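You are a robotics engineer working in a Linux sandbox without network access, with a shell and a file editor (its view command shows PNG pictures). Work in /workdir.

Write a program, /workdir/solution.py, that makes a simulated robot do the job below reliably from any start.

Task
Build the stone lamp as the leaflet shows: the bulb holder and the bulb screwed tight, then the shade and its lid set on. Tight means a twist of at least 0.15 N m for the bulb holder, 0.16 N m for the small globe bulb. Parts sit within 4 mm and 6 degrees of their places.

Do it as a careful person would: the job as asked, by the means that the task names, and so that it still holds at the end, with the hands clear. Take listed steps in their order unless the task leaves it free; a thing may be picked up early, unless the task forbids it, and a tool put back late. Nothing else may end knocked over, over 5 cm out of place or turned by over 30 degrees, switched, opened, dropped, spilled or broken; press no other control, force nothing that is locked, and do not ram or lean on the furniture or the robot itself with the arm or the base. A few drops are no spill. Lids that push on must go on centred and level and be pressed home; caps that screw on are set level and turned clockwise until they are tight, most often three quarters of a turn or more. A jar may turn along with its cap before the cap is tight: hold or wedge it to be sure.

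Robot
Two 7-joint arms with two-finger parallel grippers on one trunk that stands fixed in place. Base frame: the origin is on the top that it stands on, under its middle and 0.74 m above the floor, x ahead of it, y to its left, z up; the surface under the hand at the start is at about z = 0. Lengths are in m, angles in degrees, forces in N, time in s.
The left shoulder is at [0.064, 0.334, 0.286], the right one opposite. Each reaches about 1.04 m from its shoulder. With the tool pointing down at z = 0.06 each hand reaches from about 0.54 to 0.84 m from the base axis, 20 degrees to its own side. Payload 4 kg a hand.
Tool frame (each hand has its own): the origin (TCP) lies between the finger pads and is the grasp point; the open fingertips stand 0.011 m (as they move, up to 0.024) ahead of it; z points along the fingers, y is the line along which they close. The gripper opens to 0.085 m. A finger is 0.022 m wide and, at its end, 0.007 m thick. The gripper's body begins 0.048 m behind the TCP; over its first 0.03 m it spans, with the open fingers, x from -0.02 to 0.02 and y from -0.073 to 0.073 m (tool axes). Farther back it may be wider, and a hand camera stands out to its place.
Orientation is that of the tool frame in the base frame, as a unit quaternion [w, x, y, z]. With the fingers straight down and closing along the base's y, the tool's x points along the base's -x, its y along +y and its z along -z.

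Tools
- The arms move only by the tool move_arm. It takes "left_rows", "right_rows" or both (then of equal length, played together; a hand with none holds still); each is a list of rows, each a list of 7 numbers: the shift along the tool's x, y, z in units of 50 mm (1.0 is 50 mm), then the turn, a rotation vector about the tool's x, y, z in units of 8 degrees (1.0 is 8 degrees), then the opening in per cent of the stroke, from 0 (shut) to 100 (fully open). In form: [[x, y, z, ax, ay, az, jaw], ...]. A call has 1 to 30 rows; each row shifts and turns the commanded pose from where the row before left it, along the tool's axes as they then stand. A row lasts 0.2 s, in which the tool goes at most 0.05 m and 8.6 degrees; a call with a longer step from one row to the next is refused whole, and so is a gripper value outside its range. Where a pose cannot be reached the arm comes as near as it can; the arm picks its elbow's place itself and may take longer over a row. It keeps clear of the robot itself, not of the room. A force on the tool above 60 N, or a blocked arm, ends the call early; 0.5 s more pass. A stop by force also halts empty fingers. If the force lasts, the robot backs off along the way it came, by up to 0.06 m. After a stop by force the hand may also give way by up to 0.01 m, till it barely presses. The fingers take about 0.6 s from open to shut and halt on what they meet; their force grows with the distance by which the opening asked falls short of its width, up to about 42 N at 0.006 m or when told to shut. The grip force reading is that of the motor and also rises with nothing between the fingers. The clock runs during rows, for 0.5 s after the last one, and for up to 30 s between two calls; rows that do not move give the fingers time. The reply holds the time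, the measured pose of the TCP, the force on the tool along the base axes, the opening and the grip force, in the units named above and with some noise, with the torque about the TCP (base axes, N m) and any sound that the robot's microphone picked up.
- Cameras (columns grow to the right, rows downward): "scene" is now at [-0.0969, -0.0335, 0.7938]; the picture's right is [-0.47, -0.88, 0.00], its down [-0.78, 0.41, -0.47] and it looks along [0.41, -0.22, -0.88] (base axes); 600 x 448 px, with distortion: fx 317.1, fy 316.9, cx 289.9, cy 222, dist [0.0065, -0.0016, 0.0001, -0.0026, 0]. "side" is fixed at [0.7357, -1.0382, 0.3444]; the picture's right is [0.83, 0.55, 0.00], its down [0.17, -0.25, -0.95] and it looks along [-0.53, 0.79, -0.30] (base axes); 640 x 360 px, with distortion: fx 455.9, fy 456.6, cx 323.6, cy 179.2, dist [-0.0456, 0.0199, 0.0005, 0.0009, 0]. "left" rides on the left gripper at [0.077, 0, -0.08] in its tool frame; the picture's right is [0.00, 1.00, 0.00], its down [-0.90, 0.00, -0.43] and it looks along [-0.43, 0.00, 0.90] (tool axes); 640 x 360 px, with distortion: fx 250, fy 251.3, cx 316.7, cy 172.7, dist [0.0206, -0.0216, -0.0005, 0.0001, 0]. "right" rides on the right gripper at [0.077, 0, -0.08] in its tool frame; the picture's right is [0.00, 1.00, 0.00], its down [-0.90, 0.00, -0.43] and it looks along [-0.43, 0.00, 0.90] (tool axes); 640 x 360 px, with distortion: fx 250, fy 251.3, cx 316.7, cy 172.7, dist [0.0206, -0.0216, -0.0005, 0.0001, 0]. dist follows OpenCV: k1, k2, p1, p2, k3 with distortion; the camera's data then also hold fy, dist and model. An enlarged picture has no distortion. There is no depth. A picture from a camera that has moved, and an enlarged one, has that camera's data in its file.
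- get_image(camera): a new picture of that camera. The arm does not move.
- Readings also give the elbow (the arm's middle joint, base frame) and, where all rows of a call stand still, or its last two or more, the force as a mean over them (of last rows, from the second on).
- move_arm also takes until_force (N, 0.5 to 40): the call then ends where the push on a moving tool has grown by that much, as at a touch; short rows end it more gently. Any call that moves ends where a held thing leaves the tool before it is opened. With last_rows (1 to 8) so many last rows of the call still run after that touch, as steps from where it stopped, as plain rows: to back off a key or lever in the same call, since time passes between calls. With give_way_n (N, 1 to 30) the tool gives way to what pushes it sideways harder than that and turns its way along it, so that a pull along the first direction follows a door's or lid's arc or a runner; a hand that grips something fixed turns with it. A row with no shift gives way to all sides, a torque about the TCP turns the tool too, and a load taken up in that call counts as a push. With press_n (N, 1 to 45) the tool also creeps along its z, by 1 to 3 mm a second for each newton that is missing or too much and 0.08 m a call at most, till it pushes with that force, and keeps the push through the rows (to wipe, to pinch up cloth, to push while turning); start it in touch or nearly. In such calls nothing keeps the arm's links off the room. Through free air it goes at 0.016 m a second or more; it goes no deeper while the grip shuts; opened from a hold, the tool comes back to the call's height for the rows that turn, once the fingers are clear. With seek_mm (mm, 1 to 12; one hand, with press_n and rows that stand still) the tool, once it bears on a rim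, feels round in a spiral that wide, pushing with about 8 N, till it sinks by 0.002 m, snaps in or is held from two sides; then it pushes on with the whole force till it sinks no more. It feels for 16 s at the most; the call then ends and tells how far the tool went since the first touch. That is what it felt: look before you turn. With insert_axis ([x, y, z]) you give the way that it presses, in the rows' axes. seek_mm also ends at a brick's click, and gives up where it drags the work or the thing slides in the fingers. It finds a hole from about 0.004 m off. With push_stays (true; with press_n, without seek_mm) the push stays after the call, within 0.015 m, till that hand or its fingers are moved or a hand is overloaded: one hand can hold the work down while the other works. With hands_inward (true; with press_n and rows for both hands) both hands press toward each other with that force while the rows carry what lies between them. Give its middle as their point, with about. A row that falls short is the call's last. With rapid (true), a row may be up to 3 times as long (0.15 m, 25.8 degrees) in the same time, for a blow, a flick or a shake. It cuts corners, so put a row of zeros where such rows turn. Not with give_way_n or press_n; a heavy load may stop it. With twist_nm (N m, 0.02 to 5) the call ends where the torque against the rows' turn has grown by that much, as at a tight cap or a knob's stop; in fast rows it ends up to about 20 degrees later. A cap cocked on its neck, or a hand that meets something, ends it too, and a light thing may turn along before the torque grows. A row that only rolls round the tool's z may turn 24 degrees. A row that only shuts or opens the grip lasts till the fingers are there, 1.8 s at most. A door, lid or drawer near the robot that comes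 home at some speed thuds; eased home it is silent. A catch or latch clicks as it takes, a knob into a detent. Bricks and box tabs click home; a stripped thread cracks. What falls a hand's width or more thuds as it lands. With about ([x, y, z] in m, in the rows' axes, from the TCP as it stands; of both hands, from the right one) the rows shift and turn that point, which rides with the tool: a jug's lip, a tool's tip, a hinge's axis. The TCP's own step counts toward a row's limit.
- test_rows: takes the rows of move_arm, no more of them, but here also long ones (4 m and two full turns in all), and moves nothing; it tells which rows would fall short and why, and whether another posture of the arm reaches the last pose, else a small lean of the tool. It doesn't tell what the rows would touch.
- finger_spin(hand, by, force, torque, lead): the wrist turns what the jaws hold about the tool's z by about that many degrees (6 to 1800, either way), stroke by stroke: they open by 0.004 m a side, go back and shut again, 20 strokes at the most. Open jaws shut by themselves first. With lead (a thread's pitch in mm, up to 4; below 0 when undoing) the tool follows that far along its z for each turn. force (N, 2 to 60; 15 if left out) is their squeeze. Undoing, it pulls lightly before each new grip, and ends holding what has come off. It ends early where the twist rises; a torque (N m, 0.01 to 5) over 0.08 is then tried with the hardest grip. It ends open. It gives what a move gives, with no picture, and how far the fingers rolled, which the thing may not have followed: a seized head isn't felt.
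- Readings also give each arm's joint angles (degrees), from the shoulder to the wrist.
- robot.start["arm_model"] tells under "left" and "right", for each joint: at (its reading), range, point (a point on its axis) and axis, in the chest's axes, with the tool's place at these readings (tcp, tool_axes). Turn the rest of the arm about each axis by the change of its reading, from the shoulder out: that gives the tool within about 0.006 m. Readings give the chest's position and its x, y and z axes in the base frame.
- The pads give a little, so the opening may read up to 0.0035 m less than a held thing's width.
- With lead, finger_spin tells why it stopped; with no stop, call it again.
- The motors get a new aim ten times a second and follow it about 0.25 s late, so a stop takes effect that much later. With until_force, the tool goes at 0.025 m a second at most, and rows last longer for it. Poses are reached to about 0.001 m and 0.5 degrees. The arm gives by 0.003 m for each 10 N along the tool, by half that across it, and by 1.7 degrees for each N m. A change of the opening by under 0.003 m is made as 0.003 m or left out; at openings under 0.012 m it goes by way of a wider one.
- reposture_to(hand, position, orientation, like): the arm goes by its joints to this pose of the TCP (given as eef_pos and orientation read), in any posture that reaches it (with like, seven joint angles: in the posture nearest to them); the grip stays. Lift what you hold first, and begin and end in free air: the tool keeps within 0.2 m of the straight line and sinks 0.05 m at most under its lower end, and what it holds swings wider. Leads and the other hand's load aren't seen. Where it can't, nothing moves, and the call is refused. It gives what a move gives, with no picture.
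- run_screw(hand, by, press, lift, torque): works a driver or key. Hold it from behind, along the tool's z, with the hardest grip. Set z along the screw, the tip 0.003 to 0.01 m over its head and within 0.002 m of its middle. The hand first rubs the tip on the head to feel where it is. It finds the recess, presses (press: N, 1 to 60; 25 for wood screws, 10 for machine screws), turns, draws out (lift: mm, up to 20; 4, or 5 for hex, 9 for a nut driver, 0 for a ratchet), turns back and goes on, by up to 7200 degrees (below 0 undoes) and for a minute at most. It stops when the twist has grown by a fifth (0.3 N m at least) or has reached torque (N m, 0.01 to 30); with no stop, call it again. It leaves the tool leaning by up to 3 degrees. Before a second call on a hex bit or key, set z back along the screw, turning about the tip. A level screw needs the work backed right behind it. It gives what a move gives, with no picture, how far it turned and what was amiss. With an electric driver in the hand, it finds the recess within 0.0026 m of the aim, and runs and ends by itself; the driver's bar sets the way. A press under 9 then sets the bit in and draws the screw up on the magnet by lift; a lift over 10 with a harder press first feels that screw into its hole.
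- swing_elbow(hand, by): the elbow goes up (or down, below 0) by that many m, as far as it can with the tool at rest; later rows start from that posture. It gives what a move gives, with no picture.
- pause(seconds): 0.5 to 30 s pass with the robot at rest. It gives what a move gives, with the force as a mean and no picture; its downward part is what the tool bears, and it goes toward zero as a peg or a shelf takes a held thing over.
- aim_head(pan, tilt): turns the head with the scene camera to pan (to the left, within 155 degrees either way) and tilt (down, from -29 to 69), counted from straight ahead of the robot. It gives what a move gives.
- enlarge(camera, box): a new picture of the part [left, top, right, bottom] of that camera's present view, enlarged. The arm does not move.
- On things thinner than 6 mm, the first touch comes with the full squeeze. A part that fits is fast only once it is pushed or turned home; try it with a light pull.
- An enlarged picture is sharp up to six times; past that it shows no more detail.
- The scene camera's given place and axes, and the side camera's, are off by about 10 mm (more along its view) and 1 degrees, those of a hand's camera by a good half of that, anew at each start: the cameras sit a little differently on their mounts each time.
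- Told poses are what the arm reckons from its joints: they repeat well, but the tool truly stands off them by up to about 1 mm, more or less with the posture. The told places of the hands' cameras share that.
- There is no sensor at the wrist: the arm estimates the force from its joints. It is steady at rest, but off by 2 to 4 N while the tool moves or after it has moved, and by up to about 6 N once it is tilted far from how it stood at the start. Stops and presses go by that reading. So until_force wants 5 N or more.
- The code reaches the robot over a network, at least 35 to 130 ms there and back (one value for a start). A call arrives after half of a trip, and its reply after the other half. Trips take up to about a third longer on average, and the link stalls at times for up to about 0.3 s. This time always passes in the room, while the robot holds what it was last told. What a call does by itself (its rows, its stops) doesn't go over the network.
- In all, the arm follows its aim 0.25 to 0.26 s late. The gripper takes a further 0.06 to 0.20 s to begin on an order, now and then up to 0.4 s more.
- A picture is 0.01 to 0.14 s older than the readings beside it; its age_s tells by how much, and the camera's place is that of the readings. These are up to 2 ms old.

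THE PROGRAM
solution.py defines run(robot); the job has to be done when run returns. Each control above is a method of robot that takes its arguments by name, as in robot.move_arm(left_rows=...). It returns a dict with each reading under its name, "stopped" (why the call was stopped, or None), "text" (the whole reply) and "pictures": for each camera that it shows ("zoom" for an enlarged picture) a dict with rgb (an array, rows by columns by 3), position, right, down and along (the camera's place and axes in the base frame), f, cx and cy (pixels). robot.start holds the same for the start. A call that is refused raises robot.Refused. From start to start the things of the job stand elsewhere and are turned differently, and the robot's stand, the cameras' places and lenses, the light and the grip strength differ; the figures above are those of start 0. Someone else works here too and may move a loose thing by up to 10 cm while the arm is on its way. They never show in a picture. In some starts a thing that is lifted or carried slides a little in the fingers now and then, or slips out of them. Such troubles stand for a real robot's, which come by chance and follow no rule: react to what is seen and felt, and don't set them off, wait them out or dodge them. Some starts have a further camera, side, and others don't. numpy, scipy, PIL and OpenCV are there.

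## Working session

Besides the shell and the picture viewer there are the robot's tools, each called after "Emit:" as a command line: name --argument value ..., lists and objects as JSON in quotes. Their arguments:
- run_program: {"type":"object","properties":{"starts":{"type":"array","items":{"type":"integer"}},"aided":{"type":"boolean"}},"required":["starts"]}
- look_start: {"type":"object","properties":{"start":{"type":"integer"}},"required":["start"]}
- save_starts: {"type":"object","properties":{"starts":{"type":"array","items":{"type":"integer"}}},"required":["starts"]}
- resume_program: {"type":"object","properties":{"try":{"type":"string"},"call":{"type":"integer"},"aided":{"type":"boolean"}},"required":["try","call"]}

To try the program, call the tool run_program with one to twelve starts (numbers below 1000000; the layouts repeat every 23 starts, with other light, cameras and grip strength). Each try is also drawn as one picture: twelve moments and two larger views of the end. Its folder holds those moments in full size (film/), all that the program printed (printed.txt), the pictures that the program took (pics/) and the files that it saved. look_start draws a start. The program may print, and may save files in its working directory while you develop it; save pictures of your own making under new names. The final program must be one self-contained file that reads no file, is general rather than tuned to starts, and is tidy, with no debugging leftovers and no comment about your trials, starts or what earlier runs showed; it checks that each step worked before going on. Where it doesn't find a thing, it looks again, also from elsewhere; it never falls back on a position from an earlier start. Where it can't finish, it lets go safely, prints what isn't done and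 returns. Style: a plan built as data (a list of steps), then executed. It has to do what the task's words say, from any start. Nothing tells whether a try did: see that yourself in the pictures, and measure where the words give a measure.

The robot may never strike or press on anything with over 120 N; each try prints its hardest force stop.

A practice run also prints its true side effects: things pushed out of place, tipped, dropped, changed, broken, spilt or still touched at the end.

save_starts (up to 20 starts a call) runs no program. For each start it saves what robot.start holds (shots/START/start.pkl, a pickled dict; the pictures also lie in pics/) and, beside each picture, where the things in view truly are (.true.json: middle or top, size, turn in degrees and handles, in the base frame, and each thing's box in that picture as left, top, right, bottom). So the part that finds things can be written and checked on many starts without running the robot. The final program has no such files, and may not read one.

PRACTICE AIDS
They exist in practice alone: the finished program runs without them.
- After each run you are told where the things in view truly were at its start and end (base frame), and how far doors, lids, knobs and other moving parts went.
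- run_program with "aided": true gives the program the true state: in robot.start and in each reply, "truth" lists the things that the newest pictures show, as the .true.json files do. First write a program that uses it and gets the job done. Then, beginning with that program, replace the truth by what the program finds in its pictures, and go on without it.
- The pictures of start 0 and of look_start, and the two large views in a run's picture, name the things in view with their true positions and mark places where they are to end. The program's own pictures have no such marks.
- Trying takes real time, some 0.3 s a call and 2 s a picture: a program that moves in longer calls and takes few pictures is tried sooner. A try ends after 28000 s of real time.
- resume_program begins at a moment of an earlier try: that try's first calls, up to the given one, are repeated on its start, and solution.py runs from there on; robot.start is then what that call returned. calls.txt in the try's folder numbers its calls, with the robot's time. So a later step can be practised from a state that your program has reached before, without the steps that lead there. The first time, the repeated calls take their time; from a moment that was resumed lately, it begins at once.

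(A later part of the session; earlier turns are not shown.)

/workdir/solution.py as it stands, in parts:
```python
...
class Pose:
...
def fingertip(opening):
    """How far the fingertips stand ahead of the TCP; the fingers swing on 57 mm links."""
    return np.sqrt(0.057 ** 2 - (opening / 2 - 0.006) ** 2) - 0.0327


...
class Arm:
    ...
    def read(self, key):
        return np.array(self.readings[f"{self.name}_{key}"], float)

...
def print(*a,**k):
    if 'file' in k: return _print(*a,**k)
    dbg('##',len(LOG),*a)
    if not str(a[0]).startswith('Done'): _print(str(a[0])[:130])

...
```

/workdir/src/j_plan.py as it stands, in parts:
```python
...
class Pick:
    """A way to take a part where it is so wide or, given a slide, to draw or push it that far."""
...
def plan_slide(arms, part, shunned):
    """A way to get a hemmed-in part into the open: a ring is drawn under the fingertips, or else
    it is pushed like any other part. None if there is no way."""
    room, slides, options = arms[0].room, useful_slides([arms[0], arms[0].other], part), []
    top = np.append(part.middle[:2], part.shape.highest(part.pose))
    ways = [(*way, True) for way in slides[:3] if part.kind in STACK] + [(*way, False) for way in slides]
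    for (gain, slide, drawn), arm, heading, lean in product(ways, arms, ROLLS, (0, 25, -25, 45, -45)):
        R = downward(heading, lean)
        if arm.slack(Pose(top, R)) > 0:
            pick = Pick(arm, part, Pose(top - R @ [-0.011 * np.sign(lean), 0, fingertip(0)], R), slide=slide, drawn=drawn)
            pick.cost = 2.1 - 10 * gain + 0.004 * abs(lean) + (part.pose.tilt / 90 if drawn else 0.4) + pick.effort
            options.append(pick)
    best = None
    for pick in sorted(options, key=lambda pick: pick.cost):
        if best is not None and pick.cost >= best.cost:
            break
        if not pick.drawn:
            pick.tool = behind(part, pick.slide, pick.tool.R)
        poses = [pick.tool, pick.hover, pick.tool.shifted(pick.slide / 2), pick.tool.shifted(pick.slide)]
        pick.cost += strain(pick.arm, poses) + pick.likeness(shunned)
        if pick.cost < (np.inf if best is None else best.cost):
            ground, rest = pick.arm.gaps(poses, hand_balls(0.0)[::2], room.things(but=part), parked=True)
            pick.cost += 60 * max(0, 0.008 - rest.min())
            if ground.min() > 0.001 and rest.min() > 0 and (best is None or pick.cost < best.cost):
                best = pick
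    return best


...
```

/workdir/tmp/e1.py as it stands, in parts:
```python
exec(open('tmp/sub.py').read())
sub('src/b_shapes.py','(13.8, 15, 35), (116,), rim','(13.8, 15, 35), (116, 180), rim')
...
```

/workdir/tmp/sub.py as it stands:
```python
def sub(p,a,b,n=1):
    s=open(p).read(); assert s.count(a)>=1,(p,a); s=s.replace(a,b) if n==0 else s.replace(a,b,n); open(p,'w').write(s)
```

```bash
cd /workdir; sed -n 1,330p src/k_job.py
```

```text
# ----------------------------------------------------------------------------- the job

STACK = ("green stone", "spacer", "red stone", "spacer", "blue stone", "spacer", "yellow stone", "spacer",
         "purple stone", "spacer", "white stone")
STACK_SEATS = 0.0295 + np.cumsum([0] + [0.009 if kind == "spacer" else 0.013 for kind in STACK[:-1]])
PLAN = [Put(kind, ROD.height, float(seat), lean=32, ring=True) for kind, seat in zip(STACK, STACK_SEATS)] + [
    Put("holder", entry=ROD.height, seat=0.156),
    Screw("holder", pitch=0.001, seat=0.1523),
    Put("bulb", entry=0.1885, seat=0.1805, lean=-45),
    Screw("bulb", pitch=0.0023, seat=0.172),
    Put("shade", entry=0.163, seat=0.155),
    Put("lid", entry=0.2333, seat=0.2303),
]
ATTEMPTS = 10
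SEATED, ASKEW, ABSENT = "seated", "askew", "not on the lamp"
PLAIN_LAMP, FAINT_LAMP = 0.24, 0.12
TOUCH, PULL, HOLD_DOWN = 7.0, 8.0, 15.0
TIGHT_TWIST, SPIN_TWIST, STOP_TWIST = 0.18, 0.25, 0.36


class Builder:
    def __init__(self, robot):
        self.robot, self.room, readings = robot, Room(), dict(robot.start)
        self.room.to_build = [step.kind for step in PLAN if isinstance(step, Put)]
        self.arms = [Arm(robot, readings, self.room, name) for name in ("left", "right")]
        self.arms[0].other, self.arms[1].other = self.arms[::-1]
        self.busy = self.arms[0]

    def use(self, arm):
        """Clears the way for this arm."""
        arm.other.park()
        if arm.is_twisted():
            arm.straighten()
        self.busy = arm
        return arm

    # getting to know the table

    def spread(self, x, y, apart, height):
        """Puts both hands side by side, high over the table."""
        goals = {arm: Pose(np.array([x, y + arm.side * apart, height]), downward(0)) for arm in self.arms}
        for arm in sorted(self.arms, key=lambda arm: -arm.other.pose.gap(goals[arm])[0]):
            arm.travel(goals[arm])

    def find_workplace(self):
        room = self.room
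        for arm in self.arms:
            arm.follow(arm.pose.raised(max(0, 0.4 - arm.pose.p[2])))
        for place in ((0.42, 0, 0.25, 0.45), (0.36, 0, 0.2, 0.5), (0.48, 0, 0.3, 0.42)):
            self.spread(*place)
            views = [arm.view() for arm in self.arms]
            try:
                room.board = find_board(views)
                for arm, view in zip(self.arms, views):
                    arm.grey = view.grey = board_grey(view, room.board)
                room.lamp = find_lamp(views, room.board)
            except Trouble as trouble:
                print(f"Looking again: {trouble}.")
                continue
            room.leaflet = None
            align_fixtures(room, views, (0.012, 0.008, 0.005))
            room.leaflet = find_leaflet(views, room.board)
            return
        raise Trouble("the board with the lamp base is not to be found")

    def survey(self):
        room = self.room
        self.find_workplace()
        for arm in self.arms:
            if not calibrate(self.use(arm)):
                print(f"Looking again: the {arm.name} camera's views of the lamp do not agree.")
                arm.mount = Pose(np.zeros(3))
                self.find_workplace()
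                if not calibrate(self.use(arm)):
                    raise Trouble(f"the {arm.name} camera's views of the lamp do not agree")
        self.spread(room.board.p[0] + 0.09, room.board.p[1], 0.22, 0.38)
        align_fixtures(room, [arm.view() for arm in self.arms], (0.02, 0.012, 0.008, 0.005, 0.003))
        for arm in self.arms:
            scan(arm)

    def search(self, kind, count=1):
        """Looks over the table, from one place after another, till so many parts of this kind are
        known; tells whether they are."""
        room = self.room
        spots = [(0, -0.25), (0, 0.25), (0, 0), (-0.15, -0.45), (-0.15, 0.45), (0.15, -0.5), (0.15, 0.5), (-0.2, 0)]
        spots.sort(key=lambda spot: np.linalg.norm(room.board.outward(np.append(spot, 0)) - self.busy.pose.p))
        for heading, spot in product((0, 120, 240), spots):
            if len(room.loose(kind)) >= count:
                break
            target = room.board.outward(np.append(spot, 0))
            for arm in sorted(self.arms, key=lambda arm: np.linalg.norm(arm.shoulder - target)):
                poses = viewpoints(arm, target, 0.38, 10)
                poses.sort(key=lambda pose: -pose.R[:, 0] @ direction(heading, 90))
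                if poses and go_to_any(self.use(arm), poses):
                    scan(arm)
                    break
        return len(room.loose(kind)) >= count

    # taking a part

    def choose(self, step, shunned):
        """The pick to go for: of like parts, the one with the most space round it is tried first."""
        room, picks = self.room, []
        if not self.search(step.kind):
            raise Lost(f"the {step.kind} is nowhere to be seen")
        for part in sorted(room.loose(step.kind), key=room.space_round, reverse=True):
            picks += filter(None, [plan_pick(self.arms, part, step, shunned)])
            if picks and picks[-1].cost < 3:
                break
        if not picks:
            room.parts = [part for part in room.parts if part.kind != step.kind]
            raise Trouble(f"no hand can get at the {step.kind}")
        return min(picks, key=lambda pick: pick.cost)

    def aim(self, step, shunned):
        """Hovers over a part, looks at it from there, and returns a pick that starts from there."""
        room, pick = self.room, self.choose(step, shunned)
        for _ in range(6):
            arm = self.use(pick.arm)
            shunned.append(pick)
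            arm.jaws = pick.opening
            arm.travel(pick.hover)
            shunned.pop()
            align_fixtures(room, [scan(arm)], (0.005, 0.003), turning=False)
            part = examine(arm, step.kind, pick.part.middle) if pick.part in room.parts else None
            if pick.part in room.parts and part is None:
                room.parts.remove(pick.part)
                shunned.append(pick)
                scan(arm)
            pick = plan_pick([arm], part, step, shunned) if part and part.kind == step.kind else None
            if pick is None or pick.cost > 3:
                pick = self.choose(step, shunned)
            if pick.part is part and pick.arm is arm and pick.at_hand:
                return pick
        raise Trouble(f"the {step.kind} is not where it was seen")

    def close_on(self, arm, kind, held, width):
        arm.set_jaws(0)
        if not -0.0045 < arm.opening - width < 0.002:
            raise Trouble(f"the jaws closed to {1000 * arm.opening:.0f} mm, which is not the {kind}'s width")
        arm.held = Part(kind, held)

    def fetch(self, step, shunned):
        pick = self.aim(step, shunned)
        arm = pick.arm
        shunned.append(pick)
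        arm.jaws = pick.opening
        near = pick.tool.toward(pick.hover, 0.6)
        arm.follow(near, step=0.02)
        arm.settle(near)
        self.room.parts.remove(pick.part)
        if pick.slide is not None:
            arm.follow(pick.tool.raised(-0.005 * pick.drawn), step=0.004, until_force=TOUCH)
            feel = {"press_n": TOUCH, "insert_axis": arm.plumb} if pick.drawn else {"until_force": TOUCH}
            arm.follow(arm.pose.shifted(pick.slide), step=0.004, **feel)
            self.rise(arm)
            raise Trouble(f"the {step.kind} was hemmed in and had to be slid out first")
        if arm.follow(pick.tool, step=0.005, until_force=TOUCH) and not arm.is_at(pick.tool, 0.001):
            raise Trouble(f"the fingers met something on the way to the {step.kind}")
        arm.settle(pick.tool)
        self.close_on(arm, step.kind, pick.held, pick.width)
        arm.follow(arm.pose.raised(HOVER), step=0.02)
        if pick.by_rim:
            raise Trouble(f"the {step.kind} lay head down and had to be turned over first")
        shunned.pop()
        return arm

    # bringing it on

    def check_grip(self, arm, second_look):
        """Measures how the part now sits between the fingers; tells whether it was plain to see.
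        At a second look faint edges will do if they lie where they were expected."""
        held, tool = arm.held, arm.pose
        view = arm.close_up(held.shape.middle(tool @ held.pose), held.shape.size / 2 + 0.008)
        place = fit_in_hand(held.shape, tool @ held.pose, view)
        far, swing = place.gap(tool @ held.pose)
        enough = (0.13 if held.kind == "bulb" else 0.2) * (0.55 if second_look and far < 0.0025 and swing < 8 else 1)
        plain = agreement(held.shape, place, view) > enough
        if plain:
            held.pose = tool.inverse() @ place
        return plain

    def sight_lamp(self, arm):
        """Corrects the lamp's place from here and tells how well it fits. A view from the side
        tells too little of how far away it is, and leaves that as it was."""
        room, before, trials = self.room, self.room.lamp, []
        in_hand = [(arm.held.shape, arm.pose @ arm.held.pose)] if arm.held else []
        top = np.append(room.lamp.p[:2], room.lamp_top() - 0.015)
        shape, pose = room.lamp_pieces()[-1]
        above = pose.p[2] + shape.height - 0.03 if room.built else 0.001
        view = arm.close_up(top, 0.04)
        for coarse in ((), (0.008, 0.005)):
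            score = align_lamp(room, [view], coarse + (0.003, 0.002, 0.0012, 0.001), in_hand, above)
            trials.append((score - 0.02 * len(coarse), room.lamp.p - before.p))
            room.lamp = before
        score, shift = max(trials, key=lambda trial: trial[0])
        away = unit((top - view.camera.p) * [1, 1, 0])
        sideways = ramp(angle_between(view.camera.p - top, UP), 50, 65)
        if score > FAINT_LAMP:
            room.lamp = before.shifted(shift - sideways * away * (shift @ away))
        return score

    def relocate_lamp(self, arm):
        """Looks down on the lamp; if it is not where it was, finds it anew from higher up."""
        room, before = self.room, self.room.lamp

        def look_down(distance, swing):
            poses = viewpoints(arm, np.append(room.lamp.p[:2], room.lamp_top()), distance, -10)
            wrist = arm.joints()[6] + swing
            go_to_any(arm, sorted(poses, key=lambda pose: abs(arm.solve(pose)[6] - wrist)))

        for enough, swing in ((PLAIN_LAMP, 0), (PLAIN_LAMP, 70), (FAINT_LAMP, -140)):
            look_down(0.22, swing)
            if self.sight_lamp(arm) > enough:
                return
            room.lamp = before
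            look_down(0.32, 0)
            views = [arm.view()]
            room.lamp = find_lamp(views, room.board)
            align_lamp(room, views, (0.012, 0.008, 0.005, 0.003))
        room.lamp = before
        raise Trouble("the lamp is not to be made out")

    def line_up(self, arm, step):
        """Brings the held part beside the lamp's top and measures both; returns roll and release height."""
        room, enough, swing = self.room, PLAIN_LAMP, 0
        if arm.held.pose.axis[0] < -0.35:
            self.relocate_lamp(arm)
        for _ in range(6):
            planned = arm.held.pose
            cost, roll, release = plan_entry(arm, step, planned, near=arm.joints()[6] + swing)
            if cost == np.inf:
                raise Trouble(f"the {arm.name} hand cannot bring the {step.kind} on as it holds it")
            arm.travel(lookout(room, step, roll, planned))
            swing = 0 if self.check_grip(arm, second_look=swing != 0) else np.copysign(100, -arm.joints()[6])
            if swing:
                continue
            if self.sight_lamp(arm) < enough:
                self.relocate_lamp(arm)
                enough = FAINT_LAMP
            elif planned.gap(arm.held.pose)[0] < 0.003 and planned.gap(arm.held.pose)[1] < 5:
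                return roll, release
        raise Trouble(f"the {step.kind} in the fingers and the lamp are not plain to see")

    def holds_fast(self, arm, unloaded):
        """Pulls the held part up a little; tells whether the lamp hangs on to it, and if so gives way again."""
        start = arm.pose
        arm.follow(start.raised(0.011), step=0.003)
        fast = unloaded - arm.read("contact_force")[2] > PULL
        if fast:
            arm.follow(start.raised(0.001), step=0.003)
        return fast

    def lower(self, arm, step, roll, release):
        """Lowers the held part, feeling its way where it bears early; tells whether the lamp has it,
        by how deep it went or else by a light pull."""
        room, held = self.room, arm.held

        def height():
            return (arm.pose @ held.pose).p[2] - room.lamp.p[2]

        def centred():
            return np.linalg.norm(((arm.pose @ held.pose).p - room.lamp.p)[:2]) < 0.0075

        def lower_to(z):
            return arm.follow(arm.pose.raised(z - height()), step=0.004, until_force=TOUCH)

        def feel_in():
            arm.play([np.zeros(6)] * 10, press_n=8, seek_mm=4, insert_axis=arm.plumb)

        unloaded = arm.read("contact_force")[2]
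        above = tool_pose(room.on_lamp(room.lamp_top() - room.lamp.p[2] + 0.006), roll, held.pose)
        arm.follow(above.raised(0.016), above, step=0.02)
        arm.settle(above)
        if step.ring:
            deep_enough = max(release + 0.006, min(step.entry - 0.03, step.seat + LONGEST_SLIDE))
            for _ in range(5):
                if not centred() or not lower_to(release + 0.001) or height() < deep_enough:
                    break
                feel_in()
            return centred() and height() < step.entry - 0.012 or self.holds_fast(arm, unloaded)
        lower_to(step.seat - 0.006)
        for short in (0.0012, 0.0025, 0.0025):
            if centred() and height() > step.seat + short:
                feel_in()
        return centred() and -0.005 < height() - step.seat < 0.004 or self.holds_fast(arm, unloaded)

    def bring_on(self, arm, step):
        for _ in range(3):
            if self.lower(arm, step, *self.line_up(arm, step)):
                arm.follow(arm.pose.raised(0 if step.ring else 0.001))
                self.room.build(step.kind, step.seat)
                self.let_go(arm)
                return
            self.rise(arm)
            self.relocate_lamp(arm)
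        raise Trouble(f"the {step.kind} does not go on")

    def let_go(self, arm):
        """Opens the fingers a little and lifts them clear of the lamp or the table."""
        arm.held = None
        arm.set_jaws(max(arm.opening, 0.01) + 0.011)
        self.rise(arm)

    def rise(self, arm):
        points = arm.pose.outward(arm.balls()[:, :3])
        by_lamp = np.hypot(*(points - self.room.lamp.p)[:, :2].T).min() < 0.035
        top = self.room.lamp_top() + 0.04 if by_lamp else 0.1
        arm.follow(arm.pose.raised(max(0.02, top - points[:, 2].min())), step=0.02)

    def free_hand(self, arm):
        """After a mishap: sets down what the hand still holds, and takes it up into free air."""
        for tool in islice(plan_rests(arm), 4) if arm.held else ():
            with suppress(Trouble):
                self.rise(arm)
                arm.travel(tool.raised(HOVER))
                break
        with suppress(Trouble):
            if arm.held is not None:
                depth = arm.held.shape.lowest(arm.pose @ arm.held.pose) + 0.005
                arm.follow(arm.pose.raised(-depth), step=0.005, until_force=TOUCH)
                self.room.note(Part(arm.held.kind, arm.pose @ arm.held.pose))
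        self.let_go(arm)

    def inspect(self):
        """Looks at the lamp from the side and tells whether its last part is seated, askew or absent."""
        arm, (*below, (shape, place)) = self.busy, self.room.lamp_pieces()
        verdict, ring = ABSENT, self.room.built[-1][0] in STACK
        target, hidden = shape.middle(place), hidden_by(below)
        for lean, swing in ((-20, 0), (-30, 50)) if ring else ((-50, 0), (-40, 50), (-20, -50)):
```

```bash
cd /workdir; sed -n 331,520p src/k_job.py
```

```text
            poses = [pose for distance in (0.21, 0.27) for pose in viewpoints(arm, target, distance, lean)]
            wrist = arm.joints()[6] + swing
            if not go_to_any(arm, sorted(poses, key=lambda pose: abs(arm.solve(pose)[6] - wrist) // 20)):
                continue
            view = arm.close_up(target, shape.size / 2 + 0.012)
            starts = [(place, FINE), (place, COARSE[1:] + FINE)] + [(place.raised(0.007), COARSE + FINE)] * (not ring)
            pose = max((fit(shape, start, view, reaches, hidden=hidden) for start, reaches in starts),
                       key=lambda pose: merit(shape, pose, view, hidden))
            if merit(shape, pose, view, hidden) > 0.13:
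                off = np.linalg.norm(np.cross(shape.middle(pose) - target, unit(target - view.camera.p)))
                if off < 0.0033 and (ring or pose.tilt < 4.5):
                    return SEATED
                verdict = ASKEW
        return verdict

    def gone_astray(self):
        """Looks for the lamp's last part on the table; if it is there, it counts as loose again."""
        room, kind = self.room, self.room.built[-1][0]
        room.to_build.insert(0, kind)
        if self.search(kind, room.to_build.count(kind)):
            room.built.pop()
            return True
        room.to_build.remove(kind)
        return False

    def lift_off(self, step):
        """Takes a part that seems askew off the lamp again and returns the arm that has it;
        returns None if its thread has caught after all."""
        room = self.room
        arm = self.grip_from_above(step.kind, 0.024, 0.004)
        unloaded = arm.read("contact_force")[2]
        held = Pose(arm.pose.inward(room.on_lamp(step.seat + 0.004).p), downward(0).T)
        self.close_on(arm, step.kind, held, 2 * SHAPES[step.kind].band[0])
        if self.holds_fast(arm, unloaded):
            self.let_go(arm)
            return None
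        room.to_build.insert(0, room.built.pop()[0])
        self.rise(arm)
        return arm

    def put(self, step):
        room, shunned, below = self.room, [], len(self.room.built)
        for _ in range(ATTEMPTS):
            taken = felt_on = False
            try:
                arm = self.lift_off(step) if len(room.built) > below else self.fetch(step, shunned)
                if arm is None:
                    return
                taken = True
                self.bring_on(arm, step)
                felt_on = True
            except Lost:
                raise
            except Trouble as trouble:
                print(f"Trying again to {step}: {trouble}.")
                self.free_hand(self.busy)
                scan(self.busy)
                if taken and len(room.built) == below and room.missing(step.kind) > 0:
                    room.build(step.kind, step.seat)
            if len(room.built) == below:
                continue
            verdict = self.inspect()
            if verdict is ABSENT or verdict is ASKEW and step.ring:
                if not self.gone_astray():
                    if felt_on or verdict is ASKEW:
                        return
                    raise Lost(f"the {step.kind} is nowhere to be seen")
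            if verdict is SEATED:
                return
            print(f"Trying again to {step}: it is {verdict}.")
        raise Trouble("it did not work in several attempts")

    # screwing

    def grip_from_above(self, kind, spare=0.014, higher=0.0):
        """Takes the lamp's topmost part with the tool on its axis and the wrist at mid-travel."""
        room, shape = self.room, SHAPES[kind]
        height = room.built[-1][1] + higher + shape.band[1] - 0.002 + fingertip(2 * shape.band[0])
        options = []
        for arm, heading in product(self.arms, ROLLS):
            tool = Pose(room.on_lamp(height).p, downward(heading))
            cost = strain(arm, [tool, tool.raised(HOVER)]) + 0.002 * abs(arm.solve(tool)[6])
            options.append((cost + 0.1 * (arm is not self.busy), arm, tool))
        cost, arm, tool = min(options, key=lambda option: option[0])
        if cost == np.inf:
            raise Trouble(f"no hand gets straight over the {kind}")
        self.use(arm).jaws = min(2 * shape.band[0] + spare, STROKE)
        for enough in (PLAIN_LAMP, FAINT_LAMP):
            arm.travel(Pose(room.on_lamp(height + HOVER).p, tool.R))
            if self.sight_lamp(arm) > enough:
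                break
            self.relocate_lamp(arm)
        arm.travel(Pose(room.on_lamp(height + HOVER).p, tool.R))
        tool = Pose(room.on_lamp(height).p, tool.R)
        arm.settle(tool.raised(0.035))
        if arm.follow(tool, step=0.005, until_force=TOUCH) and not arm.is_at(tool, 0.002):
            raise Trouble(f"the fingers met something on the way to the {kind}")
        arm.settle(tool)
        return arm

    def stroke(self, arm, **options):
        """Turns clockwise by a few small steps; returns the mean twist after them."""
        twists = []
        for _ in range(6):
            arm.play([[0, 0, 0, 0, 0, 0.3]], **options)
            twists.append(arm.read("torque")[2])
        return float(np.mean(twists[1:]))

    def pinch_up(self, arm, kind):
        """Turns on in short strokes, pressing the lamp down so that it does not turn along, till
        the part meets its stop and the fingers slip on it; tells whether it is tight."""
        start, width, twists = arm.pose, 2 * SHAPES[kind].band[0], []
        arm.jaws = width + 0.01
        idle = np.mean([self.stroke(arm) for _ in range(4)])
        for _ in range(16):
            for pose in (Pose(start.p, arm.pose.R), start, start):
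                arm.follow(pose)
            arm.set_jaws(0)
            if abs(arm.opening - width) > 0.005:
                raise Trouble(f"the {kind} is not between the fingers")
            arm.play([np.zeros(6)] * 4, press_n=HOLD_DOWN, push_stays=True)
            slipping = np.clip(0.011 * arm.read("gripper_force"), SPIN_TWIST, STOP_TWIST)
            twists.append(self.stroke(arm, press_n=HOLD_DOWN, push_stays=True) - idle)
            arm.set_jaws(width + 0.01)
            if len(twists) >= 3 and min(twists[-3:]) >= slipping:
                return True
        return np.mean(twists[-6:]) >= TIGHT_TWIST

    def turn_home(self, step):
        """Spins the topmost part down and pinches it up; tells whether it ended tight."""
        arm, tight = self.grip_from_above(step.kind), False
        for _ in range(5):
            reply = arm.call("finger_spin", hand=arm.name, by=720, force=20, torque=SPIN_TWIST, lead=1000 * step.pitch)
            tight = bool(reply["stopped"]) and self.pinch_up(arm, step.kind)
            if tight:
                break
        arm.jaws = arm.opening
        self.rise(arm)
        return tight

    def screw(self, step):
        room, put = self.room, PLAN[PLAN.index(step) - 1]
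        for _ in range(4):
            try:
                tight = self.turn_home(step)
            except Trouble as trouble:
                print(f"Trying again to {step}: {trouble}.")
                self.free_hand(self.busy)
                tight = False
            room.built[-1] = step.kind, step.seat if tight else put.seat
            self.relocate_lamp(self.busy)
            verdict = self.inspect()
            if tight and verdict is SEATED:
                return
            print(f"Trying again to {step}: it is not {'down on its seat' if tight else 'tight'}.")
            room.built[-1] = put.kind, put.seat
            if verdict is ABSENT and self.gone_astray():
                self.put(put)
        raise Trouble("it did not work in several attempts")

    def withdraw(self):
        """Leaves both hands empty and away from the lamp."""
        for arm in sorted(self.arms, key=lambda arm: arm is not self.busy):
            try:
                if arm.held is not None:
                    self.free_hand(arm)
                if self.room.lamp is not None:
                    arm.park()
            except (Trouble, self.robot.Refused) as trouble:
                print(f"The {arm.name} hand stays where it is: {trouble}.")


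def run(robot):
    builder = Builder(robot)
    actions = {Put: builder.put, Screw: builder.screw}
    remaining = list(PLAN)
    try:
        builder.survey()
        while remaining:
            actions[type(remaining[0])](remaining[0])
            print(f"Done: {remaining.pop(0)}.")
    except (Trouble, robot.Refused) as trouble:
        print(f"Stopped: {trouble}. Not done: {'; '.join(map(str, remaining))}.")
    finally:
        builder.withdraw()
```

```bash
cd /workdir; python - <<'E'
exec(open('tmp/sub.py').read())
sub('src/j_plan.py','''            pick = Pick(arm, part, Pose(top - R @ [-0.011 * np.sign(lean), 0, fingertip(0)], R), slide=slide, drawn=drawn)
''','''            tool = Pose(top - R @ [-0.011 * np.sign(lean), 0, fingertip(0)], R)
            pick = Pick(arm, part, tool, slide=slide, drawn=drawn)
''')
E
awk 'length>120 {print FILENAME": "FNR}' src/*.py; tmp/build.sh; python -m pyflakes solution.py 2>&1 | head; python - <<'E'
import ast,re
src=open('/workdir/solution.py').read()
t=ast.parse(src)
names=set()
for n in ast.walk(t):
    if isinstance(n,(ast.FunctionDef,ast.ClassDef)): names.add(n.name)
for n in t.body:
    if isinstance(n,ast.Assign):
        for x in ast.walk(n.targets[0]):
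            if isinstance(x,ast.Name): names.add(x.id)
    if isinstance(n,(ast.Import,ast.ImportFrom)):
        for a in n.names: names.add(a.asname or a.name)
for n in sorted(names):
    if len(re.findall(r'\b'+re.escape(n)+r'\b',src))<2: print('unused',n)
E
rm -rf tmp/src_050; cp -r src tmp/src_050; (time python tmp/dry.py 1q 0 5) 2>&1 | tail -20
```

```text
python3.13: No module named pyflakes
unused __matmul__
0 b0.38,-0.25 52s r1360 
5 b0.38,-0.25 50s r1282 

real	0m52.287s
user	1m41.034s
sys	0m0.514s
```

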